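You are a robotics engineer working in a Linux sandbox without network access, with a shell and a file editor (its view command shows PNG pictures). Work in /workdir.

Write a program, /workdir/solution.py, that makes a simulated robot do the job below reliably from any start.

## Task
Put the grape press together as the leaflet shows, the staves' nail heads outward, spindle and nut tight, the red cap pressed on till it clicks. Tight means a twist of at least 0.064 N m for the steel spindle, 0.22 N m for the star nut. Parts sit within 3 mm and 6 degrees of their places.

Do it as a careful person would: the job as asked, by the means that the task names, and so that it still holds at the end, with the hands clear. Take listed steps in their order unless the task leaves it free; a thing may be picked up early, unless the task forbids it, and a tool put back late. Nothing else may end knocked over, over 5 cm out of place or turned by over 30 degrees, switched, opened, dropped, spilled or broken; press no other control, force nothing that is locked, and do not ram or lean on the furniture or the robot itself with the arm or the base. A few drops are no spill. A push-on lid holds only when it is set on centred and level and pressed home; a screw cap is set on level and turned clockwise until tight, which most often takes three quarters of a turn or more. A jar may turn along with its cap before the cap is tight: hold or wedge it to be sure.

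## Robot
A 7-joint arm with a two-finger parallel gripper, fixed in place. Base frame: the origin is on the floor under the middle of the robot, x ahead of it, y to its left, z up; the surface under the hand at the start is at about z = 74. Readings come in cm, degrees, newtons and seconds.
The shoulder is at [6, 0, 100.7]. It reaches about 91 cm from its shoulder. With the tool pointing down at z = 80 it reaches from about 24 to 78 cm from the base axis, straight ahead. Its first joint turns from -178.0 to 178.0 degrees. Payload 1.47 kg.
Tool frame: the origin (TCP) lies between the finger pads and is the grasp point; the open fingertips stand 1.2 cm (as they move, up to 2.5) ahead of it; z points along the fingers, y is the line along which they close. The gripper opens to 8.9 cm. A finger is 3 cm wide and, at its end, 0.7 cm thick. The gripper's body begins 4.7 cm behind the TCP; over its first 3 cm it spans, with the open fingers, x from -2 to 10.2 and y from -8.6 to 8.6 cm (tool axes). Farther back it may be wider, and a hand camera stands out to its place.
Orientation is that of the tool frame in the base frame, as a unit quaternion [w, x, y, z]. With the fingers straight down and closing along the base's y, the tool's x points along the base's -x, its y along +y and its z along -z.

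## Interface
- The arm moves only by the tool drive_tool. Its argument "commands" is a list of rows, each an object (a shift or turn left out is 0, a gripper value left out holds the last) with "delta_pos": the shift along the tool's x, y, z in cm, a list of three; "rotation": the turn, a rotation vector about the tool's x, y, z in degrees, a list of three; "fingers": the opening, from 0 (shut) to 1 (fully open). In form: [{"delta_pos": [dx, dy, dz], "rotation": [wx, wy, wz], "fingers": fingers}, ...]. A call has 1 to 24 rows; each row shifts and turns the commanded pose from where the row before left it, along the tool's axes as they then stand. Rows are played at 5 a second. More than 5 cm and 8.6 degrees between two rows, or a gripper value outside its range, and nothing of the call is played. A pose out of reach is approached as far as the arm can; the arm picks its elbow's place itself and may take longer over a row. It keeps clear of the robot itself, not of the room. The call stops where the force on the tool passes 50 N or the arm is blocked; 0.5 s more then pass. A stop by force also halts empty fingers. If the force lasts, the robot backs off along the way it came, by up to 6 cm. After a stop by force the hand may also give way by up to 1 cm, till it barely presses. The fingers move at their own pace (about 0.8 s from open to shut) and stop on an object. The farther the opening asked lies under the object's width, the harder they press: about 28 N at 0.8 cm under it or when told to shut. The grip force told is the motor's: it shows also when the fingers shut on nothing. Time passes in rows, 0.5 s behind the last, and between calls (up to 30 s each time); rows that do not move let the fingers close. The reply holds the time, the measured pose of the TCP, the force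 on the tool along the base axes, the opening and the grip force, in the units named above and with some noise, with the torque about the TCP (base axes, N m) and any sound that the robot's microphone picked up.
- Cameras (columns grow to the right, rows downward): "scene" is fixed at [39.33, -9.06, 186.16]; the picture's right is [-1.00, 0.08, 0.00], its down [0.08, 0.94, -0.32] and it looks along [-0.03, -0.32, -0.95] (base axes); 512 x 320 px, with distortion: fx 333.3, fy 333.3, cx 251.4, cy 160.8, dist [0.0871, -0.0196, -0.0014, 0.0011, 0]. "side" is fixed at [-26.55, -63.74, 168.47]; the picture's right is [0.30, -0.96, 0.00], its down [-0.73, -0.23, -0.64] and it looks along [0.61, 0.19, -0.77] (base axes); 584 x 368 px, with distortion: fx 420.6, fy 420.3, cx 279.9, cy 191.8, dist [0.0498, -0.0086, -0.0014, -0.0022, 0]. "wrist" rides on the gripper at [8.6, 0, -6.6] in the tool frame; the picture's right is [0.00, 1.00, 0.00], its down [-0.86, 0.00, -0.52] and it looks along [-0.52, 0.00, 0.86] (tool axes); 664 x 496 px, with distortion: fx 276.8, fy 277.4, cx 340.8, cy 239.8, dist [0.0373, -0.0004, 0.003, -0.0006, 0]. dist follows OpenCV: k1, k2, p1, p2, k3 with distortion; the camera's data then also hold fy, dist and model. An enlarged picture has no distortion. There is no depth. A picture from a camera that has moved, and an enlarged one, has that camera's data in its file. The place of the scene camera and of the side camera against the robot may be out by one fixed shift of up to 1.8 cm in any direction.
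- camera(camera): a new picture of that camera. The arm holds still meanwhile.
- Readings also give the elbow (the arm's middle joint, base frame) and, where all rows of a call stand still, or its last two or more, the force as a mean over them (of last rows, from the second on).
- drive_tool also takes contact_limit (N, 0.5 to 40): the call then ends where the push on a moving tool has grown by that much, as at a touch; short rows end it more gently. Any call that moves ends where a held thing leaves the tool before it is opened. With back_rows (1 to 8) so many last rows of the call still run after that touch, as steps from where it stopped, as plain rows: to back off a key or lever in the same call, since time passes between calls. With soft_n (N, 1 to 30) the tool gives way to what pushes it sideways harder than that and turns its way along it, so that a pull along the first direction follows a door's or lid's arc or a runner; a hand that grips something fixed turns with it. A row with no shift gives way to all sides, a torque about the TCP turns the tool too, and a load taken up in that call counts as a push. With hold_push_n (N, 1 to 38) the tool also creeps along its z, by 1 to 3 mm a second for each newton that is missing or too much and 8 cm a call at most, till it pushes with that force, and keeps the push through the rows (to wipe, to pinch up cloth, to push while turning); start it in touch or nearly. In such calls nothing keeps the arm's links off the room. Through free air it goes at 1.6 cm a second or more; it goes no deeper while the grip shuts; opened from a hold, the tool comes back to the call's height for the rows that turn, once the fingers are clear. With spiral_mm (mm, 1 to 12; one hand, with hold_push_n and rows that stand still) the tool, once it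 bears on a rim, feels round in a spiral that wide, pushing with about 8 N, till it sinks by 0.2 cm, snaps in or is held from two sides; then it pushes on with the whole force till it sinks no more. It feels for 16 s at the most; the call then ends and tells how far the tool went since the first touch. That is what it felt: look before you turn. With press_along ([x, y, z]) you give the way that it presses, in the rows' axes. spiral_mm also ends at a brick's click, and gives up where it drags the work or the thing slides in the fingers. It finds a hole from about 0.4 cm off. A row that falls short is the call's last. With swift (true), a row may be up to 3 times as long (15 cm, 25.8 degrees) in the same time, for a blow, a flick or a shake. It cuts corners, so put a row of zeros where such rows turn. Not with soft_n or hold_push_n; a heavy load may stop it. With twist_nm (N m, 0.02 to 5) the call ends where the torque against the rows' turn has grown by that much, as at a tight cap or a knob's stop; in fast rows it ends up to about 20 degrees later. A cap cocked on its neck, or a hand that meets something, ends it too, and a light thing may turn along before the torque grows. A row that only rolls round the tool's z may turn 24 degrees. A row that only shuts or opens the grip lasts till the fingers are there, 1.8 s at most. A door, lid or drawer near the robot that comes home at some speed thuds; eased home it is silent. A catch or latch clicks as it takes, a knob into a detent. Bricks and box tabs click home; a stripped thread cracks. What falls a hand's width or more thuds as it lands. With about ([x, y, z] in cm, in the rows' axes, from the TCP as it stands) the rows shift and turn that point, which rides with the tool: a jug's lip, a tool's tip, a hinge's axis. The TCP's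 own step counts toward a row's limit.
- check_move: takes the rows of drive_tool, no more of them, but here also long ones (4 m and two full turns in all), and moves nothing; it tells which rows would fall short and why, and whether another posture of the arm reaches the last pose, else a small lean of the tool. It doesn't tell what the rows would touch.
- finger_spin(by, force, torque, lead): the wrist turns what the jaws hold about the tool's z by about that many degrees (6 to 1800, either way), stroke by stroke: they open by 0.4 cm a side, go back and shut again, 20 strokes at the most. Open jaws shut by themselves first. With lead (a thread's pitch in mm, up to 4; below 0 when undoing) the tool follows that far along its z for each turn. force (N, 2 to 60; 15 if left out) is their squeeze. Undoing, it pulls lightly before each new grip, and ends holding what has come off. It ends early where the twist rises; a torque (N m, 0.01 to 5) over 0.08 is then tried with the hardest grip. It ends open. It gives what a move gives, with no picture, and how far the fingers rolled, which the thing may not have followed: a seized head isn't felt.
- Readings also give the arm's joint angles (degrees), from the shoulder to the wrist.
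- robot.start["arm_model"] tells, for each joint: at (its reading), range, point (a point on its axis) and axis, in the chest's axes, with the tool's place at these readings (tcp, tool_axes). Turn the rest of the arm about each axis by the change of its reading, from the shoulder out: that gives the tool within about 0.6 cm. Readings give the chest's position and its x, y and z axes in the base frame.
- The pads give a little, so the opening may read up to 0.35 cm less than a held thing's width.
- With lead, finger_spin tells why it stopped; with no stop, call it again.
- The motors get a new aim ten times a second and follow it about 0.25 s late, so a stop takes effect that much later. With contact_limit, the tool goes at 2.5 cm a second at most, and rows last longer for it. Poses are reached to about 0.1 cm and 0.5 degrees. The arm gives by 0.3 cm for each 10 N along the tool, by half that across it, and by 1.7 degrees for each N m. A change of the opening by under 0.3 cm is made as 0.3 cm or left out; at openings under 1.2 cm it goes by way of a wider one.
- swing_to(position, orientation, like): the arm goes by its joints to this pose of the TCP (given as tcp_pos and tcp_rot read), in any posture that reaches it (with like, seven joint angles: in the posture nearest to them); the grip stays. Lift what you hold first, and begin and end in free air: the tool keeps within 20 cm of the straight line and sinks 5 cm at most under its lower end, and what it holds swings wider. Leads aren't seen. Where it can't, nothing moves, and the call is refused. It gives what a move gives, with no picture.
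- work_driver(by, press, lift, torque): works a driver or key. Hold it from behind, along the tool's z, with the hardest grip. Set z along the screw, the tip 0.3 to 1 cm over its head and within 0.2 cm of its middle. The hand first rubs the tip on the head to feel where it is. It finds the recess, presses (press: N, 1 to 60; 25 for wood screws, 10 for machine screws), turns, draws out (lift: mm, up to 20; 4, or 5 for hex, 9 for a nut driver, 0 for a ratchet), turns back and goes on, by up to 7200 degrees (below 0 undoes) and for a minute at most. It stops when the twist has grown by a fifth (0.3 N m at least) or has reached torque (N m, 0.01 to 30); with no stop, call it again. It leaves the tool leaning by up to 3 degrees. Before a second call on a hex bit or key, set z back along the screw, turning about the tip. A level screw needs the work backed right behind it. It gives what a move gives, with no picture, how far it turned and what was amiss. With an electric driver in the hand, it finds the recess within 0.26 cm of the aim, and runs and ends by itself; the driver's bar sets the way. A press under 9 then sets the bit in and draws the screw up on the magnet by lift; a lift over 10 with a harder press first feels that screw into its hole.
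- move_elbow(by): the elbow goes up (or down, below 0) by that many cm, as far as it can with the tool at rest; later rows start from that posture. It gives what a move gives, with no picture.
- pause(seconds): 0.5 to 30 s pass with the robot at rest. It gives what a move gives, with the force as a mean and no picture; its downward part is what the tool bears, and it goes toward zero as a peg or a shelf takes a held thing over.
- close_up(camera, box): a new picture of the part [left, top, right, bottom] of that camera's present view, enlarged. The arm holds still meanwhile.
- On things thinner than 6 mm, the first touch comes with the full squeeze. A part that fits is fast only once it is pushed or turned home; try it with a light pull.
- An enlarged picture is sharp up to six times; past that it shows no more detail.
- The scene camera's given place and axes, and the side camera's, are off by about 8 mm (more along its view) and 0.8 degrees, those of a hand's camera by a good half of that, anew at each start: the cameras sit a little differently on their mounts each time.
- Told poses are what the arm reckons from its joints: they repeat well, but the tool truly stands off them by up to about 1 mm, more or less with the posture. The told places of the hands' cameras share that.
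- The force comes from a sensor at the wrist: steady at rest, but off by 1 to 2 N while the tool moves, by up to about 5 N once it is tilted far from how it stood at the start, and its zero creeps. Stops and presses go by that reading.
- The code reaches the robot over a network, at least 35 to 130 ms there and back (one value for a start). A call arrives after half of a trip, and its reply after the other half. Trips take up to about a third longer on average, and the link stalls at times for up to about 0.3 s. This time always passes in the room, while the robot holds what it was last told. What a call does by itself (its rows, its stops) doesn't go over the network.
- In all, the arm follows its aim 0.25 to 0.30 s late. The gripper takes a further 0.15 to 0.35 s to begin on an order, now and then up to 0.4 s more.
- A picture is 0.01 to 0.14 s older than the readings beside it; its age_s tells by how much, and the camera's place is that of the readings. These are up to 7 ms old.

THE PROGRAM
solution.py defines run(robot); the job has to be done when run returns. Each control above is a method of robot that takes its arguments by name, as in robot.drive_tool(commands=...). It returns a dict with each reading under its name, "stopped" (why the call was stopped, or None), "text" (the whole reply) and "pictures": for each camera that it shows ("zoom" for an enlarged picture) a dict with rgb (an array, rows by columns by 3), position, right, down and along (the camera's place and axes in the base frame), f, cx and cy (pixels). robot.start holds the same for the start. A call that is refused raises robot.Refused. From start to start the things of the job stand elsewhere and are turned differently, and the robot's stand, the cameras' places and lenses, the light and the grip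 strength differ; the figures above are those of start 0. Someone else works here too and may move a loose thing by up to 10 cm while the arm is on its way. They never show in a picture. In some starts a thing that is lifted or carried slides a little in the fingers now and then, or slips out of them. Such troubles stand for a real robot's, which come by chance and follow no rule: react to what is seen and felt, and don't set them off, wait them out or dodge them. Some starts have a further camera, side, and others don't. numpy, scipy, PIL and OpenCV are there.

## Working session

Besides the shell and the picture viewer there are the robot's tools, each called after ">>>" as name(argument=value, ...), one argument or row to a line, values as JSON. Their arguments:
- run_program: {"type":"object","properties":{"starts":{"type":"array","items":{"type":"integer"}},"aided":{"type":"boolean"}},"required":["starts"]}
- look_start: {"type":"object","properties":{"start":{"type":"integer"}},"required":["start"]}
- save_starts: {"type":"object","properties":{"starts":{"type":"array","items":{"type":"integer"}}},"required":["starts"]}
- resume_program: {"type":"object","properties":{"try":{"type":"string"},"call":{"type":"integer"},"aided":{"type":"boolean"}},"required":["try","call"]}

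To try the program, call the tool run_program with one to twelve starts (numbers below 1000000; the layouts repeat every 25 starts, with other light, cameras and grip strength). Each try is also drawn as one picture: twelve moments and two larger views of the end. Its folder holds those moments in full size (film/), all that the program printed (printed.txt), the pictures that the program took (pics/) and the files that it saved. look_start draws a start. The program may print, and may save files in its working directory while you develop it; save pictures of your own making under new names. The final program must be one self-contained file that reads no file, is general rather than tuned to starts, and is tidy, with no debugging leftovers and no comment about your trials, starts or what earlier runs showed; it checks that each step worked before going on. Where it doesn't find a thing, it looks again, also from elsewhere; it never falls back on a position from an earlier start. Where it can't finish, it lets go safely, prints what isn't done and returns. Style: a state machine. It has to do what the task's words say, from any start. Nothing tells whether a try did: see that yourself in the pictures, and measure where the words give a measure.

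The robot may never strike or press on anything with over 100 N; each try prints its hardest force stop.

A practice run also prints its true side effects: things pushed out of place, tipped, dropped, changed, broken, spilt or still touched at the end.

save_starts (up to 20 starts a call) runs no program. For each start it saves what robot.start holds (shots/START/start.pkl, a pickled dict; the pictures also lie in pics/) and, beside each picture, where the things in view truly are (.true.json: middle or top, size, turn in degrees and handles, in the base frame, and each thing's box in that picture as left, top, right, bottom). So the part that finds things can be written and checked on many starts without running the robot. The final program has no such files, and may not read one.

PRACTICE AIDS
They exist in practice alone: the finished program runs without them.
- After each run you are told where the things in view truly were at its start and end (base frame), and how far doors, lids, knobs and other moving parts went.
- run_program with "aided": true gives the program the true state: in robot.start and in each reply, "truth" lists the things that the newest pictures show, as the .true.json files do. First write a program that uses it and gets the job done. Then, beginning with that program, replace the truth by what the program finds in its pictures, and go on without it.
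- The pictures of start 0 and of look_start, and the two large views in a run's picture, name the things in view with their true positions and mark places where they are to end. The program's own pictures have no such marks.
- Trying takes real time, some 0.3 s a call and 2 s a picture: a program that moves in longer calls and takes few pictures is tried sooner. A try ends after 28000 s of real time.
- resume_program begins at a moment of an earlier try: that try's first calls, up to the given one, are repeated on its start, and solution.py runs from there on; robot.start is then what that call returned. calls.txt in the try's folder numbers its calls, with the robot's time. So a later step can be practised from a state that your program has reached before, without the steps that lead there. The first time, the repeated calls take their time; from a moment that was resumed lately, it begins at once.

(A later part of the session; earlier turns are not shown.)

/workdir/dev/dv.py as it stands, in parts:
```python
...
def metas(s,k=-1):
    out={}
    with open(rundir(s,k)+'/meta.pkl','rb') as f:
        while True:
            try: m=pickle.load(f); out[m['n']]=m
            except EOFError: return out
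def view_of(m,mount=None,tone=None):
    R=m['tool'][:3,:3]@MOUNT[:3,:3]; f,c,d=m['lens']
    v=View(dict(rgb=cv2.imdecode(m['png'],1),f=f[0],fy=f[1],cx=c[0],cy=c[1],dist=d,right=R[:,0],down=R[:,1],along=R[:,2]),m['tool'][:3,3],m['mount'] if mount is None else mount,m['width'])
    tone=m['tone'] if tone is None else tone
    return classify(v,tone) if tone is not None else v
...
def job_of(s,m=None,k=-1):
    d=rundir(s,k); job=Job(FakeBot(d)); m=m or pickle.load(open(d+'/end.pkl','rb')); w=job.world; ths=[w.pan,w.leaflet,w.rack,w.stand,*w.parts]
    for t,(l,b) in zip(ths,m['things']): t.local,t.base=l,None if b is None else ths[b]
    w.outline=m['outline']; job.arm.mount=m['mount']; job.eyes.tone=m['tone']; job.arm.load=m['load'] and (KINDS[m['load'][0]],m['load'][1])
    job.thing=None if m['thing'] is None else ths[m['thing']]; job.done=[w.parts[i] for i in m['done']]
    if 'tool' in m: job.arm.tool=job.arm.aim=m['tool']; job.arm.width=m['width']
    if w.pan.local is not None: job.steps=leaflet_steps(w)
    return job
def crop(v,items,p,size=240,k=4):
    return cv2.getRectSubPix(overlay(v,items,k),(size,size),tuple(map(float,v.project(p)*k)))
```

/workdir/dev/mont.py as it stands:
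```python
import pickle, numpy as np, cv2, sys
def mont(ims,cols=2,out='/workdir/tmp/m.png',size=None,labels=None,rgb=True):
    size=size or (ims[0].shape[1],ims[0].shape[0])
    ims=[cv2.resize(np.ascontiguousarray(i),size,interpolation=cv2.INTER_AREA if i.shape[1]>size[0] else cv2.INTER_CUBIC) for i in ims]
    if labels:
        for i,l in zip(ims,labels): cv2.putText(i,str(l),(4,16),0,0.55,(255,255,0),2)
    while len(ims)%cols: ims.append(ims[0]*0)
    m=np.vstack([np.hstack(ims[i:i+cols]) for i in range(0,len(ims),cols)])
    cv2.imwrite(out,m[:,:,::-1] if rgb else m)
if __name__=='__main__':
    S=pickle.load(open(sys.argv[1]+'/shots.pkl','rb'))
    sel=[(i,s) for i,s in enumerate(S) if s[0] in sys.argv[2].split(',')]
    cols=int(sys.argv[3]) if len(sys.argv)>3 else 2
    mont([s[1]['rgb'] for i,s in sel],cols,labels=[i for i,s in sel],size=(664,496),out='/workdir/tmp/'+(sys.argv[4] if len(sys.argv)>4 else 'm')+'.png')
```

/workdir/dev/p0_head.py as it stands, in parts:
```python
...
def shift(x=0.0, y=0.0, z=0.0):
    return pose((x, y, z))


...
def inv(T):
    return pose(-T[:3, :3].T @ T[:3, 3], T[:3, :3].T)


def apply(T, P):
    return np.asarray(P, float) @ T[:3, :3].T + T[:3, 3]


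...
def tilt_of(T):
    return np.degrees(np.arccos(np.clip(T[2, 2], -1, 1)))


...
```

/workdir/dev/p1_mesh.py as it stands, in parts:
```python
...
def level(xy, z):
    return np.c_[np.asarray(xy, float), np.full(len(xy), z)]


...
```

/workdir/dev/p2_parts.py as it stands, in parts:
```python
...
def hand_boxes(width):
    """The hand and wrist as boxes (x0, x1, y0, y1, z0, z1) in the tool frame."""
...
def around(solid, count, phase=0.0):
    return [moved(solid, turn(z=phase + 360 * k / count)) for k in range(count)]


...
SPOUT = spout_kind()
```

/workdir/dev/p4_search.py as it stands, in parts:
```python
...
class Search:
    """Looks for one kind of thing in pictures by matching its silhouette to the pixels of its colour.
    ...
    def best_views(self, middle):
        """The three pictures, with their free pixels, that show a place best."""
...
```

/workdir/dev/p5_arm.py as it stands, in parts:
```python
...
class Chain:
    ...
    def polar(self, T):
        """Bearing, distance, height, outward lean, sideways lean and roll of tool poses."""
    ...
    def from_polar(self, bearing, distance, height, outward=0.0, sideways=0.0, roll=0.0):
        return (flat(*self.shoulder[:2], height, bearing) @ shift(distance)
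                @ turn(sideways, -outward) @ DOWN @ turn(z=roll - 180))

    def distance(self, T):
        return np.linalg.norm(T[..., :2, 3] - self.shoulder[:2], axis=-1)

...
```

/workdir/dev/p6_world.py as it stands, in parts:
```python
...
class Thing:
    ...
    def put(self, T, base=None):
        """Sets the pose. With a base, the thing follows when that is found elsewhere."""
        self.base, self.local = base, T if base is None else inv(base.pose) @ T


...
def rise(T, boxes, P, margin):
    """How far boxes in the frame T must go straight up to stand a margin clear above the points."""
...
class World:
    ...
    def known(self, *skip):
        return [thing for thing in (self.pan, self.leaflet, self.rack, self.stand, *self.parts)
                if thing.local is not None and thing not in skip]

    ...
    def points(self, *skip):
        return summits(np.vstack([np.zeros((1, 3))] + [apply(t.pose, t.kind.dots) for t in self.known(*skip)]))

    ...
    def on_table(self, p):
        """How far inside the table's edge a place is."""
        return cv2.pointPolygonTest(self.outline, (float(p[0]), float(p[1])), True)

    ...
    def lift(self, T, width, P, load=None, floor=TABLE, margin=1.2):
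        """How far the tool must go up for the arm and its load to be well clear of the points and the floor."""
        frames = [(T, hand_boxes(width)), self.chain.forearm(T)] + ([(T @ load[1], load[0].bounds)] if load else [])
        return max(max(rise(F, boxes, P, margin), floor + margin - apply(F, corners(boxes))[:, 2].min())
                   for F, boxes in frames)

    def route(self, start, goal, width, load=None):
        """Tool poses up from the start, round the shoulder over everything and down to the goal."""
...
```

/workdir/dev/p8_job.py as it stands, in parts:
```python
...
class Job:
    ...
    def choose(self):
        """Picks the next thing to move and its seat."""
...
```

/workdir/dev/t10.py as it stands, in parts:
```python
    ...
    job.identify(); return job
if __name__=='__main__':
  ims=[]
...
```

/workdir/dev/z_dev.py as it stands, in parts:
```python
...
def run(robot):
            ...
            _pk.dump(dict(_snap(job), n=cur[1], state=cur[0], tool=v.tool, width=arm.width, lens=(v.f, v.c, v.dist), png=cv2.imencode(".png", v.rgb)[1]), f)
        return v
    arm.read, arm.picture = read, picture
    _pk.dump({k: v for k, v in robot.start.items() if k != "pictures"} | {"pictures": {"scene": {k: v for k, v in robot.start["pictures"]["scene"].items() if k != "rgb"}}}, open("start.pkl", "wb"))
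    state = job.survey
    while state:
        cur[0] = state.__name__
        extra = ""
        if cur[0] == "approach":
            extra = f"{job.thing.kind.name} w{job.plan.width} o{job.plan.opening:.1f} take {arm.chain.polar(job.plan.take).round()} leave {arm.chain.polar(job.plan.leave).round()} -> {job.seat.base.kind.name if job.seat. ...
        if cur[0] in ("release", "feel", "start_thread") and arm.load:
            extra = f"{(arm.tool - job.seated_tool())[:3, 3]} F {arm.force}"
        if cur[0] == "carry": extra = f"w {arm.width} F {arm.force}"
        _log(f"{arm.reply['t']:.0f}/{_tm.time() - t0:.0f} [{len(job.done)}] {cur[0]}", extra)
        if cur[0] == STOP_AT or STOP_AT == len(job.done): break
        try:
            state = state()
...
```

>>> run_program(
  starts=[0,1,3,6,7,9,10,11],
)

```text
start 0: the program ran to its end; ended at 47 s after 27 calls; force stops 0; side effects: none; picture: runs/021_start0/film.png
truly, at the start (base frame, cm): press pan middle [51.2, -43.7, 78.3], turned -134.0 degrees; oak stave middle [60.5, -13.8, 79.2], turned -135.0 degrees; oak stave middle [64.0, -17.3, 79.2], turned -135.0 degrees; oak stave middle [67.5, -20.9, 79.2], turned -135.0 degrees; oak stave middle [71.1, -24.4, 79.2], turned -135.0 degrees; oak stave middle [74.6, -27.9, 79.2], turned -135.0 degrees; oak stave middle [56.9, -17.3, 79.2], turned -135.0 degrees; oak stave middle [60.5, -20.9, 79.2], turned -135.0 degrees; oak stave middle [64.0, -24.4, 79.2], turned -135.0 degrees; oak stave middle [67.5, -27.9, 79.2], turned -135.0 degrees; oak stave middle [71.1, -31.5, 79.2], turned -135.0 degrees; drain grid middle [33.7, -68.9, 75.7], turned 89.0 degrees; iron hoop middle [42.9, -25.2, 74.7], turned -131.0 degrees; pressing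 board middle [27.0, -56.5, 78.0], turned -133.0 degrees; pressing board middle [22.4, -81.0, 78.0], turned -168.0 degrees; thrust plate middle [29.1, -39.1, 74.5], turned -119.0 degrees
truly, at the end (base frame, cm): press pan middle [51.2, -43.7, 78.3], turned -134.0 degrees; oak stave middle [60.5, -13.8, 79.2], turned -135.0 degrees; oak stave middle [64.0, -17.3, 79.2], turned -135.0 degrees; oak stave middle [67.5, -20.9, 79.2], turned -135.0 degrees; oak stave middle [71.1, -24.4, 79.2], turned -135.0 degrees; oak stave middle [74.6, -27.9, 79.2], turned -135.0 degrees; oak stave middle [56.9, -17.3, 79.2], turned -135.0 degrees; oak stave middle [60.5, -20.9, 79.2], turned -135.0 degrees; oak stave middle [64.0, -24.4, 79.2], turned -135.0 degrees; oak stave middle [67.5, -27.9, 79.2], turned -135.0 degrees; oak stave middle [71.1, -31.5, 79.2], turned -135.0 degrees; drain grid middle [33.7, -68.9, 75.7], turned 89.0 degrees; iron hoop middle [42.9, -25.2, 74.7], turned -131.0 degrees; pressing board middle [27.0, -56.5, 78.0], turned -133.0 degrees; pressing board middle [22.4, -81.0, 78.0], turned -168.0 degrees; thrust plate middle [29.1, -39.1, 74.5], turned -119.0 degrees
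done 0 t 47.1 real 142

start 1: the program ran to its end; ended at 50 s after 28 calls; force stops 0; side effects: none; picture: runs/021_start1/film.png
truly, at the start (base frame, cm): press pan middle [58.0, 45.8, 78.3], turned -50.0 degrees; oak stave middle [20.7, 54.4, 79.2], turned -27.0 degrees; oak stave middle [23.0, 58.8, 79.2], turned -27.0 degrees; oak stave middle [25.3, 63.2, 79.2], turned -27.0 degrees; oak stave middle [27.6, 67.7, 79.2], turned -27.0 degrees; oak stave middle [29.9, 72.1, 79.2], turned -27.0 degrees; oak stave middle [25.1, 52.1, 79.2], turned -27.0 degrees; oak stave middle [27.4, 56.5, 79.2], turned -27.0 degrees; oak stave middle [29.7, 60.9, 79.2], turned -27.0 degrees; oak stave middle [32.0, 65.4, 79.2], turned -27.0 degrees; oak stave middle [34.3, 69.8, 79.2], turned -27.0 degrees; drain grid middle [81.8, 34.7, 75.7], turned -44.0 degrees; iron hoop middle [35.6, 39.4, 74.7], turned -48.0 degrees; pressing board middle [69.9, 19.9, 78.0], turned -34.0 degrees; pressing board middle [88.3, 19.7, 78.0], turned 31.0 degrees; thrust plate middle [49.7, 31.0, 74.5], turned -53.0 degrees
truly, at the end (base frame, cm): press pan middle [58.0, 45.8, 78.3], turned -50.0 degrees; oak stave middle [20.7, 54.4, 79.2], turned -27.0 degrees; oak stave middle [23.0, 58.8, 79.2], turned -27.0 degrees; oak stave middle [25.3, 63.2, 79.2], turned -27.0 degrees; oak stave middle [27.6, 67.7, 79.2], turned -27.0 degrees; oak stave middle [29.9, 72.1, 79.2], turned -27.0 degrees; oak stave middle [25.1, 52.1, 79.2], turned -27.0 degrees; oak stave middle [27.4, 56.5, 79.2], turned -27.0 degrees; oak stave middle [29.7, 60.9, 79.2], turned -27.0 degrees; oak stave middle [32.0, 65.4, 79.2], turned -27.0 degrees; oak stave middle [34.3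, 69.8, 79.2], turned -27.0 degrees; drain grid middle [81.8, 34.7, 75.7], turned -44.0 degrees; iron hoop middle [35.6, 39.4, 74.7], turned -48.0 degrees; pressing board middle [69.9, 19.9, 78.0], turned -34.0 degrees; pressing board middle [88.3, 19.7, 78.0], turned 31.0 degrees; thrust plate middle [49.7, 31.0, 74.5], turned -53.0 degrees
done 0 t 49.3 real 141

start 3: the program ran to its end; ended at 46 s after 26 calls; force stops 0; side effects: none; picture: runs/021_start3/film.png
truly, at the start (base frame, cm): press pan middle [49.7, 42.0, 78.3], turned -52.0 degrees; oak stave middle [19.3, 59.1, 79.2], turned -62.0 degrees; oak stave middle [23.7, 61.4, 79.2], turned -62.0 degrees; oak stave middle [28.1, 63.8, 79.2], turned -62.0 degrees; oak stave middle [32.5, 66.1, 79.2], turned -62.0 degrees; oak stave middle [36.9, 68.5, 79.2], turned -62.0 degrees; oak stave middle [21.6, 54.7, 79.2], turned -62.0 degrees; oak stave middle [26.0, 57.0, 79.2], turned -62.0 degrees; oak stave middle [30.4, 59.4, 79.2], turned -62.0 degrees; oak stave middle [34.8, 61.7, 79.2], turned -62.0 degrees; oak stave middle [39.3, 64.1, 79.2], turned -62.0 degrees; drain grid middle [73.5, 26.4, 75.7], turned -58.0 degrees; iron hoop middle [31.2, 30.3, 74.7], turned -37.0 degrees; pressing board middle [68.1, -0.4, 78.0], turned -28.0 degrees; pressing board middle [82.1, 15.0, 78.0], turned -152.0 degrees; thrust plate middle [61.6, 21.3, 74.5], turned 129.0 degrees
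truly, at the end (base frame, cm): press pan middle [49.7, 42.0, 78.3], turned -52.0 degrees; oak stave middle [19.3, 59.1, 79.2], turned -62.0 degrees; oak stave middle [23.7, 61.4, 79.2], turned -62.0 degrees; oak stave middle [28.1, 63.8, 79.2], turned -62.0 degrees; oak stave middle [32.5, 66.1, 79.2], turned -62.0 degrees; oak stave middle [36.9, 68.5, 79.2], turned -62.0 degrees; oak stave middle [21.6, 54.7, 79.2], turned -62.0 degrees; oak stave middle [26.0, 57.0, 79.2], turned -62.0 degrees; oak stave middle [30.4, 59.4, 79.2], turned -62.0 degrees; oak stave middle [34.8, 61.7, 79.2], turned -62.0 degrees; oak stave middle [39.3, 64.1, 79.2], turned -62.0 degrees; drain grid middle [73.5, 26.4, 75.7], turned -58.0 degrees; iron hoop middle [31.2, 30.3, 74.7], turned -37.0 degrees; pressing board middle [68.1, -0.4, 78.0], turned -28.0 degrees; pressing board middle [82.1, 15.0, 78.0], turned -152.0 degrees; thrust plate middle [61.6, 21.3, 74.5], turned 129.0 degrees
done 0 t 45.5 real 140

start 6: the program ran to its end; ended at 49 s after 27 calls; force stops 0; side effects: none; picture: runs/021_start6/film.png
truly, at the start (base frame, cm): press pan middle [62.1, 0.9, 78.3], turned -87.0 degrees; oak stave middle [44.6, 30.2, 79.2], turned -90.0 degrees; oak stave middle [49.6, 30.2, 79.2], turned -90.0 degrees; oak stave middle [54.6, 30.3, 79.2], turned -90.0 degrees; oak stave middle [59.6, 30.3, 79.2], turned -90.0 degrees; oak stave middle [64.6, 30.3, 79.2], turned -90.0 degrees; oak stave middle [44.7, 25.2, 79.2], turned -90.0 degrees; oak stave middle [49.7, 25.2, 79.2], turned -90.0 degrees; oak stave middle [54.7, 25.3, 79.2], turned -90.0 degrees; oak stave middle [59.7, 25.3, 79.2], turned -90.0 degrees; oak stave middle [64.7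, 25.3, 79.2], turned -90.0 degrees; drain grid middle [62.5, -23.9, 75.7], turned 112.0 degrees; iron hoop middle [40.2, 8.0, 74.7], turned -80.0 degrees; pressing board middle [43.8, -26.0, 78.0], turned -177.0 degrees; pressing board middle [59.5, -39.4, 78.0], turned 84.0 degrees; thrust plate middle [44.5, -16.1, 74.5], turned -79.0 degrees
truly, at the end (base frame, cm): press pan middle [62.1, 0.9, 78.3], turned -87.0 degrees; oak stave middle [44.6, 30.2, 79.2], turned -90.0 degrees; oak stave middle [49.6, 30.2, 79.2], turned -90.0 degrees; oak stave middle [54.6, 30.3, 79.2], turned -90.0 degrees; oak stave middle [59.6, 30.3, 79.2], turned -90.0 degrees; oak stave middle [64.6, 30.3, 79.2], turned -90.0 degrees; oak stave middle [44.7, 25.2, 79.2], turned -90.0 degrees; oak stave middle [49.7, 25.2, 79.2], turned -90.0 degrees; oak stave middle [54.7, 25.3, 79.2], turned -90.0 degrees; oak stave middle [59.7, 25.3, 79.2], turned -90.0 degrees; oak stave middle [64.7, 25.3, 79.2], turned -90.0 degrees; drain grid middle [62.5, -23.9, 75.7], turned 112.0 degrees; iron hoop middle [40.2, 8.0, 74.7], turned -80.0 degrees; pressing board middle [43.8, -26.0, 78.0], turned -177.0 degrees; pressing board middle [59.5, -39.4, 78.0], turned 84.0 degrees; thrust plate middle [44.5, -16.1, 74.5], turned -79.0 degrees
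done 0 t 48.9 real 143

start 7: the program ran to its end; ended at 49 s after 27 calls; force stops 0; side effects: none; picture: runs/021_start7/film.png
truly, at the start (base frame, cm): press pan middle [60.2, -6.5, 78.3], turned -97.0 degrees; oak stave middle [40.3, 24.1, 79.2], turned -86.0 degrees; oak stave middle [45.3, 24.5, 79.2], turned -86.0 degrees; oak stave middle [50.3, 24.9, 79.2], turned -86.0 degrees; oak stave middle [55.3, 25.3, 79.2], turned -86.0 degrees; oak stave middle [60.3, 25.7, 79.2], turned -86.0 degrees; oak stave middle [40.7, 19.1, 79.2], turned -86.0 degrees; oak stave middle [45.7, 19.5, 79.2], turned -86.0 degrees; oak stave middle [50.7, 19.9, 79.2], turned -86.0 degrees; oak stave middle [55.7, 20.3, 79.2], turned -86.0 degrees; oak stave middle [60.6, 20.7, 79.2], turned -86.0 degrees; drain grid middle [59.9, -44.5, 75.7], turned 65.0 degrees; iron hoop middle [35.1, -3.5, 74.7], turned 1.0 degrees; pressing board middle [30.1, -38.2, 78.0], turned 40.0 degrees; pressing board middle [68.7, -31.3, 78.0], turned 23.0 degrees; thrust plate middle [36.1, -16.5, 74.5], turned 2.0 degrees
truly, at the end (base frame, cm): press pan middle [60.2, -6.5, 78.3], turned -97.0 degrees; oak stave middle [40.3, 24.1, 79.2], turned -86.0 degrees; oak stave middle [45.3, 24.5, 79.2], turned -86.0 degrees; oak stave middle [50.3, 24.9, 79.2], turned -86.0 degrees; oak stave middle [55.3, 25.3, 79.2], turned -86.0 degrees; oak stave middle [60.3, 25.7, 79.2], turned -86.0 degrees; oak stave middle [40.7, 19.1, 79.2], turned -86.0 degrees; oak stave middle [45.7, 19.5, 79.2], turned -86.0 degrees; oak stave middle [50.7, 19.9, 79.2], turned -86.0 degrees; oak stave middle [55.7, 20.3, 79.2], turned -86.0 degrees; oak stave middle [60.6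, 20.7, 79.2], turned -86.0 degrees; drain grid middle [59.9, -44.5, 75.7], turned 65.0 degrees; iron hoop middle [35.1, -3.5, 74.7], turned 1.0 degrees; pressing board middle [30.1, -38.2, 78.0], turned 40.0 degrees; pressing board middle [68.7, -31.3, 78.0], turned 23.0 degrees; thrust plate middle [36.1, -16.5, 74.5], turned 2.0 degrees
done 0 t 49.3 real 144

start 9: the program ran to its end; ended at 47 s after 26 calls; force stops 0; side effects: none; picture: runs/021_start9/film.png
truly, at the start (base frame, cm): press pan middle [39.5, 47.7, 78.3], turned -44.0 degrees; oak stave middle [8.6, 60.7, 79.2], turned -47.0 degrees; oak stave middle [12.3, 64.1, 79.2], turned -47.0 degrees; oak stave middle [15.9, 67.5, 79.2], turned -47.0 degrees; oak stave middle [19.6, 71.0, 79.2], turned -47.0 degrees; oak stave middle [23.2, 74.4, 79.2], turned -47.0 degrees; oak stave middle [12.0, 57.1, 79.2], turned -47.0 degrees; oak stave middle [15.7, 60.5, 79.2], turned -47.0 degrees; oak stave middle [19.3, 63.9, 79.2], turned -47.0 degrees; oak stave middle [23.0, 67.3, 79.2], turned -47.0 degrees; oak stave middle [26.6, 70.7, 79.2], turned -47.0 degrees; drain grid middle [65.0, 31.1, 75.7], turned -50.0 degrees; iron hoop middle [21.3, 39.0, 74.7], turned -41.0 degrees; pressing board middle [55.7, 25.5, 78.0], turned -41.0 degrees; pressing board middle [75.1, 20.1, 78.0], turned -1.0 degrees; thrust plate middle [35.1, 20.0, 74.5], turned 166.0 degrees
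truly, at the end (base frame, cm): press pan middle [39.5, 47.7, 78.3], turned -44.0 degrees; oak stave middle [8.6, 60.7, 79.2], turned -47.0 degrees; oak stave middle [12.3, 64.1, 79.2], turned -47.0 degrees; oak stave middle [15.9, 67.5, 79.2], turned -47.0 degrees; oak stave middle [19.6, 71.0, 79.2], turned -47.0 degrees; oak stave middle [23.2, 74.4, 79.2], turned -47.0 degrees; oak stave middle [12.0, 57.1, 79.2], turned -47.0 degrees; oak stave middle [15.7, 60.5, 79.2], turned -47.0 degrees; oak stave middle [19.3, 63.9, 79.2], turned -47.0 degrees; oak stave middle [23.0, 67.3, 79.2], turned -47.0 degrees; oak stave middle [26.6, 70.7, 79.2], turned -47.0 degrees; drain grid middle [65.0, 31.1, 75.7], turned -50.0 degrees; iron hoop middle [21.3, 39.0, 74.7], turned -41.0 degrees; pressing board middle [55.7, 25.5, 78.0], turned -41.0 degrees; pressing board middle [75.1, 20.1, 78.0], turned -1.0 degrees; thrust plate middle [35.1, 20.0, 74.5], turned 166.0 degrees
done 0 t 47.0 real 142

start 10: the program ran to its end; ended at 48 s after 28 calls; force stops 0; side effects: none; picture: runs/021_start10/film.png
truly, at the start (base frame, cm): press pan middle [45.1, 54.4, 78.3], turned -41.0 degrees; oak stave middle [13.8, 60.5, 79.2], turned -45.0 degrees; oak stave middle [17.3, 64.0, 79.2], turned -45.0 degrees; oak stave middle [20.9, 67.5, 79.2], turned -45.0 degrees; oak stave middle [24.4, 71.1, 79.2], turned -45.0 degrees; oak stave middle [27.9, 74.6, 79.2], turned -45.0 degrees; oak stave middle [17.3, 56.9, 79.2], turned -45.0 degrees; oak stave middle [20.9, 60.5, 79.2], turned -45.0 degrees; oak stave middle [24.4, 64.0, 79.2], turned -45.0 degrees; oak stave middle [27.9, 67.5, 79.2], turned -45.0 degrees; oak stave middle [31.5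, 71.1, 79.2], turned -45.0 degrees; drain grid middle [65.1, 37.5, 75.7], turned -18.0 degrees; iron hoop middle [25.2, 42.9, 74.7], turned -41.0 degrees; pressing board middle [58.4, 25.3, 78.0], turned -176.0 degrees; pressing board middle [71.6, 14.3, 78.0], turned -140.0 degrees; thrust plate middle [40.9, 16.7, 74.5], turned -30.0 degrees
truly, at the end (base frame, cm): press pan middle [45.1, 54.4, 78.3], turned -41.0 degrees; oak stave middle [13.8, 60.5, 79.2], turned -45.0 degrees; oak stave middle [17.3, 64.0, 79.2], turned -45.0 degrees; oak stave middle [20.9, 67.5, 79.2], turned -45.0 degrees; oak stave middle [24.4, 71.1, 79.2], turned -45.0 degrees; oak stave middle [27.9, 74.6, 79.2], turned -45.0 degrees; oak stave middle [17.3, 56.9, 79.2], turned -45.0 degrees; oak stave middle [20.9, 60.5, 79.2], turned -45.0 degrees; oak stave middle [24.4, 64.0, 79.2], turned -45.0 degrees; oak stave middle [27.9, 67.5, 79.2], turned -45.0 degrees; oak stave middle [31.5, 71.1, 79.2], turned -45.0 degrees; drain grid middle [65.1, 37.5, 75.7], turned -18.0 degrees; iron hoop middle [25.2, 42.9, 74.7], turned -41.0 degrees; pressing board middle [58.4, 25.3, 78.0], turned -176.0 degrees; pressing board middle [71.6, 14.3, 78.0], turned -140.0 degrees; thrust plate middle [40.9, 16.7, 74.5], turned -30.0 degrees
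done 0 t 48.1 real 144

start 11: the program ran to its end; ended at 47 s after 27 calls; force stops 0; side effects: none; picture: runs/021_start11/film.png
truly, at the start (base frame, cm): press pan middle [57.5, 33.3, 78.3], turned -43.0 degrees; oak stave middle [27.0, 48.6, 79.2], turned -34.0 degrees; oak stave middle [29.8, 52.8, 79.2], turned -34.0 degrees; oak stave middle [32.6, 56.9, 79.2], turned -34.0 degrees; oak stave middle [35.3, 61.1, 79.2], turned -34.0 degrees; oak stave middle [38.1, 65.2, 79.2], turned -34.0 degrees; oak stave middle [31.1, 45.8, 79.2], turned -34.0 degrees; oak stave middle [33.9, 50.0, 79.2], turned -34.0 degrees; oak stave middle [36.7, 54.1, 79.2], turned -34.0 degrees; oak stave middle [39.5, 58.3, 79.2], turned -34.0 degrees; oak stave middle [42.3, 62.4, 79.2], turned -34.0 degrees; drain grid middle [75.6, 20.6, 75.7], turned -48.0 degrees; iron hoop middle [34.8, 25.2, 74.7], turned -43.0 degrees; pressing board middle [67.5, 11.2, 78.0], turned -54.0 degrees; pressing board middle [84.7, 10.0, 78.0], turned 71.0 degrees; thrust plate middle [46.7, 15.5, 74.5], turned -87.0 degrees
truly, at the end (base frame, cm): press pan middle [57.5, 33.3, 78.3], turned -43.0 degrees; oak stave middle [27.0, 48.6, 79.2], turned -34.0 degrees; oak stave middle [29.8, 52.8, 79.2], turned -34.0 degrees; oak stave middle [32.6, 56.9, 79.2], turned -34.0 degrees; oak stave middle [35.3, 61.1, 79.2], turned -34.0 degrees; oak stave middle [38.1, 65.2, 79.2], turned -34.0 degrees; oak stave middle [31.1, 45.8, 79.2], turned -34.0 degrees; oak stave middle [33.9, 50.0, 79.2], turned -34.0 degrees; oak stave middle [36.7, 54.1, 79.2], turned -34.0 degrees; oak stave middle [39.5, 58.3, 79.2], turned -34.0 degrees; oak stave middle [42.3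, 62.4, 79.2], turned -34.0 degrees; drain grid middle [75.6, 20.6, 75.7], turned -48.0 degrees; iron hoop middle [34.8, 25.2, 74.7], turned -43.0 degrees; pressing board middle [67.5, 11.2, 78.0], turned -54.0 degrees; pressing board middle [84.7, 10.0, 78.0], turned 71.0 degrees; thrust plate middle [46.7, 15.5, 74.5], turned -87.0 degrees
done 0 t 47.3 real 138
```

```bash
cd /workdir/dev; cat > t12.py <<'E'
from dv import *
ims=[]
for n in map(int,sys.argv[1:]):
    job=job_of(n); w=job.world; M=metas(n); V=[view_of(M[i],job.arm.mount,job.eyes.tone) for i in (1,2,3,7,8)]
    print(n,[t.kind.name for t in w.parts if t.local is None],round(tilt_of(w.parts[9].pose)) if w.parts[9].local is not None else None)
    for th in w.parts[5:10]:
        if th.local is None: ims.append(np.zeros((40,40,3),np.uint8)); continue
        v=Search(th.kind,V).best_views(th.middle)[-1][0]; ims.append(crop(v,[(th.kind.mesh,th.pose)],th.middle))
mont(ims,10,size=(150,150))
E
python t12.py 0 1 3 6 7 9 10 11; cat ../runs/021_start7/log.txt
cat > t13.py <<'E'
from dv import *
import time
def dry(job,verbose=False):
    w=job.world; c=w.chain; job.restart=job.choose; at=c.from_polar(job.bearing,40,112,31); out=[]
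    while len(job.done)<len(job.steps):
        t=time.time()
        try:
            st=job.choose()
            while st.__name__ not in('approach','find','give_up'): st=st()
            if st.__name__!='approach': out.append(st.__name__+' '+job.thing.kind.name); break
            p,th,seat=job.plan,job.thing,job.seat
            hover=shift(z=1.5)@p.take@shift(z=-5); hover=shift(z=w.lift(hover,p.opening,w.points()))@hover
            r=w.route(at,hover,p.opening)
            if th is w.pan: out.append(f'SLIDE {np.linalg.norm((p.leave-p.take)[:2,3]):.1f}'); th.put(p.target); job.moves=0; at=p.leave; continue
            th.put(None); load=(th.kind,inv(p.grip))
            r=w.route(shift(z=2)@p.take,shift(z=max(w.lift(p.leave,p.width,w.points(),load),seat.mouth+2))@p.leave,p.width,load)
            short=rise(p.leave,hand_boxes(p.release),w.points(),0.25)
            th.put(shift(z=-seat.travel)@p.target,seat.base); at=shift(z=6)@p.leave
            a,b=c.polar(p.take).round().astype(int),c.polar(p.leave).round().astype(int)
            if verbose: print(th.kind.name,p.width,p.opening,a,b,seat.base and seat.base.kind.name,round(short,2),len(r),round(time.time()-t,1))
            out.append(th.kind.name.split()[-1][:4]+('' if seat.base is w.pan else '>')+(f'({a[3]},{a[4]}|{b[3]},{b[4]})' if max(abs(np.r_[a[3:5],b[3:5]]))>3 else '')+(f'[{time.time()-t:.0f}s]' if time.time()-t>6 else ''))
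            if seat.base is w.pan: job.done.append(th); job.moves=0
        except Trouble as e: out.append(f'TROUBLE {e} {job.thing.kind.name} [{time.time()-t:.0f}s]'); break
    return out
if __name__=='__main__':
  for n in map(int,sys.argv[2:]):
    job=job_of(n); print(n,round(float(job.world.chain.distance(job.world.pan.pose)),1),' '.join(dry(job,sys.argv[1]=='v')),flush=True)
E
timeout 500 python t13.py v 6
```

```text
0 [] 180
1 [] 67
3 [] 23
6 [] 67
7 [] 180
9 [] 23
10 [] 23
11 [] 180
0/0 [0] survey 
      pic 1 err [ 0.04 -0.01 -0.03] q [-18  -9   4 114   1  44   0]
      pic 2 err [-0.02 -0.03  0.07] q [-31  -9 -10 113  -3  44   2]
      pic 3 err [ 0.15 -0.1   0.05] q [ -2  -9  15 113   4  44  -3]
20/22 [0] calibrate 
      pic 4 err [ 0.04 -0.09  0.01] q [ -9  10   8  99  -1  71 101]
      pic 5 err [ 0.11 -0.04  0.02] q [-12   1  11 124   0  43   0]
      pic 6 err [ 0.03 -0.05  0.08] q [-21  10  21  99  -4  72 -97]
40/44 [0] identify 
      pic 7 err [ 0.15 -0.06  0.09] q [-20 -41  20 136  22  54 -17]
      pic 8 err [ 0.04  0.01 -0.02] q [-43 -39   5 138   6  50  -4]
49/144 [0] choose 
spindle 1.2 2.8 [-43  50  88   0   0   7] [  6  56  94   0   0 -98] pan 0.0 20 0.4
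drain grid 2.2 3.8000000000000003 [-23  60  79  36  -5   7] [ 6 55 86 36 -2  3] pan 0.11 10 12.3
stave 2.78 3.58 [  33   46   84    0    0 -147] [ 6 62 90  0  0  2] pan 0.0 23 0.6
stave 0.8 2.4000000000000004 [ 37  49  85  24  32 -53] [  9  61  91  20 -35  60] pan 0.0 21 0.7
stave 0.8 2.4000000000000004 [ 30  51  85 -20 -35 120] [  2  60  91  23  33 -55] pan 0.0 28 0.8
stave 0.8 2.4000000000000004 [ 34  53  85  22  33 -56] [ 11  58  91  36 -17  26] pan 0.0 16 0.6
stave 0.8 2.4000000000000004 [ 28  55  85 -18 -35 117] [  0  57  91  37  14 -21] pan 0.0 24 0.7
stave 0.8 2.4000000000000004 [ 31  57  85  21  34 -59] [ 12  54  91  39   7 -10] pan 0.0 12 0.6
stave 0.8 2.4000000000000004 [ 26  60  85 -17 -36 115] [  0  54  91  39 -10  15] pan 0.0 19 0.8
stave 0.8 2.4000000000000004 [ 29  61  85  19  35 -61] [  9  51  91  27  30 -48] pan 0.0 9 0.7
stave 0.8 2.4000000000000004 [ 23  64  85  15  37 -68] [   2   52   91  -24   32 -127] pan 0.0 13 0.9
stave 0.8 2.4000000000000004 [ 27  66  85  18  36 -63] [  6  50  91   2  40 -88] pan 0.0 11 0.7
hoop 1.0 2.6 [ 26  37  77   0   0 -73] [ 14  57  91   0   0 -79] pan 0.0 9 0.3
pressing board 3.96 5.5600000000000005 [-33  45  83   0   0  54] [ 6 57 91  0  0  2] pan 0.0 12 0.5
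pressing board 3.96 5.5600000000000005 [-36  67  83   0   0 -30] [ 6 55 91  0  0  3] pan 0.0 14 0.4
thrust plate 5.55 7.15 [-23  42  76   0   0   7] [ 6 56 93  0  0  2] pan 0.0 10 0.4
star nut 5.4 7.0 [-45  37  77   0   0  -6] [  6  56  95   0   0 -88] pan 0.0 16 0.4
cap 2.18 3.7800000000000002 [-37  59  77   0   0  -7] [ 6 56 97  0  0  2] pan 0.0 12 0.7
cup 5.55 7.15 [-52  59  79   0   0  -1] [-10  58  80   0   0  46] pan 0.0 13 0.4
6 56.1 spin grid(36,-5|36,-2)[12s] stav stav(24,32|20,-35) stav(-20,-35|23,33) stav(22,33|36,-17) stav(-18,-35|37,14) stav(21,34|39,7) stav(-17,-36|39,-10) stav(19,35|27,30) stav(15,37|-24,32) stav(18,36|2,40) hoop boar boar plat nut cap cup TROUBLE there is no way to grip the spout spout [2s]
```

```bash
cd /workdir/runs; grep -h "^\[('w'" */printed.txt | sed 's/np.float64//g' | cut -c1-1200; grep -h "  in " */printed.txt | cut -c1-170 | head -12
```

```text
[('w', 0.72), (0, 1.2, (2.75)), (0, 1.8, (1.95)), (0, 2.2, (0.88)), (0, 2.7, (-1.86)), (0, 3.3, (-2.55)), (0, 4.0, (-2.96)), (0, 4.8, (-3.19)), (0, 5.6, (-3.45)), (0, 6.4, None), (0, 7.2, None), (1.9, 1, (-4.39)), (2.3, 1, (-4.41)), (1.6, 3, (-4.41)), (2.1, 3, (-4.42)), (1.4, 5.6, None), (1.9, 5.6, None), (2.4, 5.6, None), (2.8, 0, (-4.41)), (3.2, 0, (-4.41)), (4, 0, None), (5.5, 0, None), (7, 0, (-7.63)), (8.6, 0, (-6.61)), (8.6, 2.4, None), (-2.4, 0, (-5.06)), (-2.9, 0, (-7.11)), (-3.6, 0, (-7.93)), (-5, 0, (-7.94)), (-6.3, 0, None), (-4.5, 2.6, None), ('w', 5.36), (0, 3.5, (2.46)), (0, 4.1000000000000005, (1.67)), (0, 4.5, (1.67)), (0, 5.0, (-2.19)), (0, 5.6, (-2.79)), (0, 6.300000000000001, (-3.37)), (0, 7.1, (-4.1)), (0, 7.9, (-4.98)), (0, 8.700000000000001, None), (0, 9.5, None), (0, 0, (-4.42))]
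  in t 241.1 [59.32, 5.86, 91.53] F [-0.7, -0.5, 0.9] M [0.05, -0.06, 0.02] w 0.79 27.5 q [8, 15, -1, 106, 1, 58, -9] stopped in row 17: the force on the tool changed by 
  in t 269.4 [62.29, 7.78, 91.53] F [0.2, -0.3, 0.5] M [0.03, 0.01, -0.01] w 0.79 27.7 q [8, 21, 0, 98, 0, 61, -43] stopped in row 17: the force on the tool changed by as
  in t 297.5 [63.6, 11.01, 91.51] F [1.2, -0.3, 0.1] M [0.04, 0.02, -0.01] w 0.79 27.5 q [11, 25, -1, 93, 0, 63, 104] stopped in row 17: the force on the tool changed by 
  in t 325.9 [62.8, 14.47, 91.33] F [1.6, 0.6, 0.5] M [-0.03, 0.17, 0.0] w 0.79 27.4 q [16, 25, -2, 92, 1, 63, 71] stopped in row 18: the force on the tool changed by as 
  in t 352.7 [60.03, 16.64, 91.54] F [0.2, 0.0, 0.4] M [-0.01, 0.03, 0.0] w 0.79 28.6 q [19, 21, -2, 99, 1, 61, 38] stopped in row 16: the force on the tool changed by as
  in t 378.0 [56.51, 16.89, 91.51] F [-0.1, 0.3, 0.3] M [-0.01, -0.01, -0.01] w 0.79 28.4 q [18, 15, 0, 107, -1, 58, 5] stopped in row 17: the force on the tool changed b
  in t 405.9 [53.54, 15.03, 91.17] F [-1.4, -0.2, 1.2] M [0.0, -0.09, -0.06] w 0.0 23.0 q [16, 8, 2, 116, 0, 55, -32] stopped in row 18: the force on the tool changed by 
  in t 433.7 [52.36, 11.85, 91.31] F [-1.5, -0.3, 1.1] M [0.06, -0.11, -0.02] w 0.0 21.0 q [13, 5, 1, 121, 0, 54, -72] stopped in row 18: the force on the tool changed by
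  in t 460.8 [53.16, 8.38, 91.28] F [-1.0, -0.8, 2.0] M [0.11, -0.09, -0.01] w 0.0 22.9 q [9, 5, 1, 120, 0, 54, -112] stopped in row 18: the force on the tool changed by 
  in t 487.7 [55.89, 6.16, 91.33] F [-0.5, -1.0, 0.8] M [0.08, -0.04, -0.02] w 0.0 22.2 q [11, 9, -4, 115, 1, 56, 28] stopped in row 17: the force on the tool changed by 
  in t 492.0 [53.86, 14.99, 92.36] F [-0.4, -0.2, 0.3] M [0.03, 0.05, -0.02] w 0.79 28.4 q [17, 9, 1, 114, 0, 58, -33] stopped in row 10: the force on the tool changed by
  in t 513.6 [52.35, 11.77, 92.13] F [0.1, -0.2, 0.2] M [0.02, 0.02, -0.02] w 0.79 27.9 q [9, 4, 5, 120, 0, 56, -72] stopped in row 10: the force on the tool changed by a
```

View /workdir/tmp/m.png

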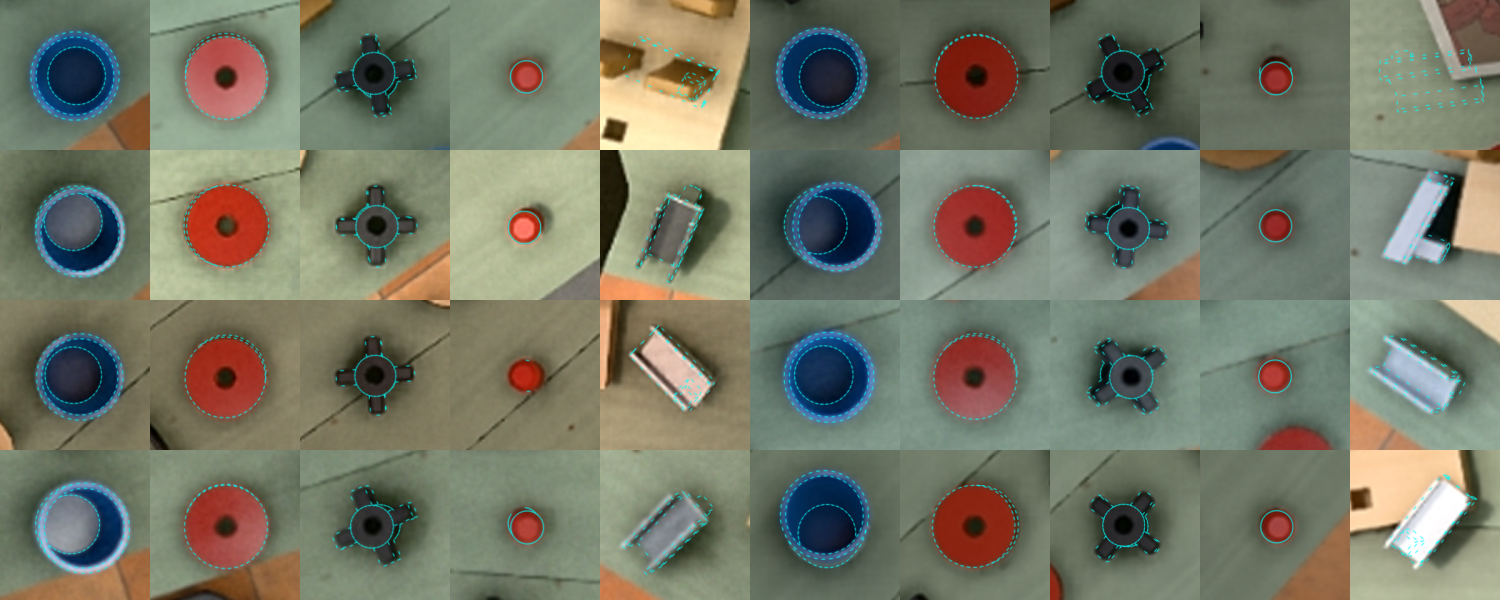

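```bash
cd /workdir/dev; cat > t14.py <<'E'
from dv import *
ims=[]
print([ (round(tilt_of(r)),apply(r,SPOUT.centre)[2].round(2)) for r in SPOUT.rests])
for n in map(int,sys.argv[1:]):
    job=job_of(n); w=job.world; M=metas(n); V=[view_of(M[i],job.arm.mount,job.eyes.tone) for i in (1,2,3,7,8)]
    th=w.parts[9]; S=Search(SPOUT,V,[(t.kind,t.pose) for t in w.known(th)])
    seeds=[p for p in S.seeds(75) if w.on_table(p)>.5]
    print(n,len(seeds),[(apply(inv(w.pan.pose),p)[:2].round().tolist(),round(S.around((p[0],p[1],w.level(p)),SPOUT.rests[:1],3.5)[0][0],2)) for p in seeds[:9]])
    for i in (2,3):
        ims+=[V[i].rgb[:420],np.uint8(np.dstack([V[i].colours['grey']*S.free[i],V[i].colours['grey'],V[i].colours['grey']])*255)[:420]]
mont(ims,4,size=(420,266))
E
python t14.py 0 1 7
```

```text
[(23, np.float64(1.38)), (67, np.float64(1.2)), (67, np.float64(1.2)), (90, np.float64(1.25)), (90, np.float64(1.25)), (180, np.float64(1.33))]
0 6 [([-25.0, 17.0], 0.58), ([-18.0, -20.0], 0.74), ([-9.0, 16.0], 0.07), ([1.0, 14.0], 0.41), ([-3.0, 14.0], 0.03), ([-9.0, -7.0], 0.05)]
1 7 [([-15.0, -1.0], 0.73), ([-17.0, -2.0], 0.73), ([-7.0, -5.0], 0.12), ([-26.0, -28.0], 0.6), ([-20.0, -26.0], 0.66), ([-6.0, 14.0], 0.75), ([-10.0, -7.0], 0.12)]
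7 14 [([-10.0, -27.0], 0.88), ([-17.0, -28.0], 0.3), ([-8.0, 6.0], 0.1), ([-23.0, -30.0], 0.31), ([-0.0, -11.0], 0.1), ([-30.0, -3.0], 0.55), ([-15.0, 8.0], 0.03), ([-30.0, -7.0], 0.62), ([-9.0, -7.0], 0.05)]
```

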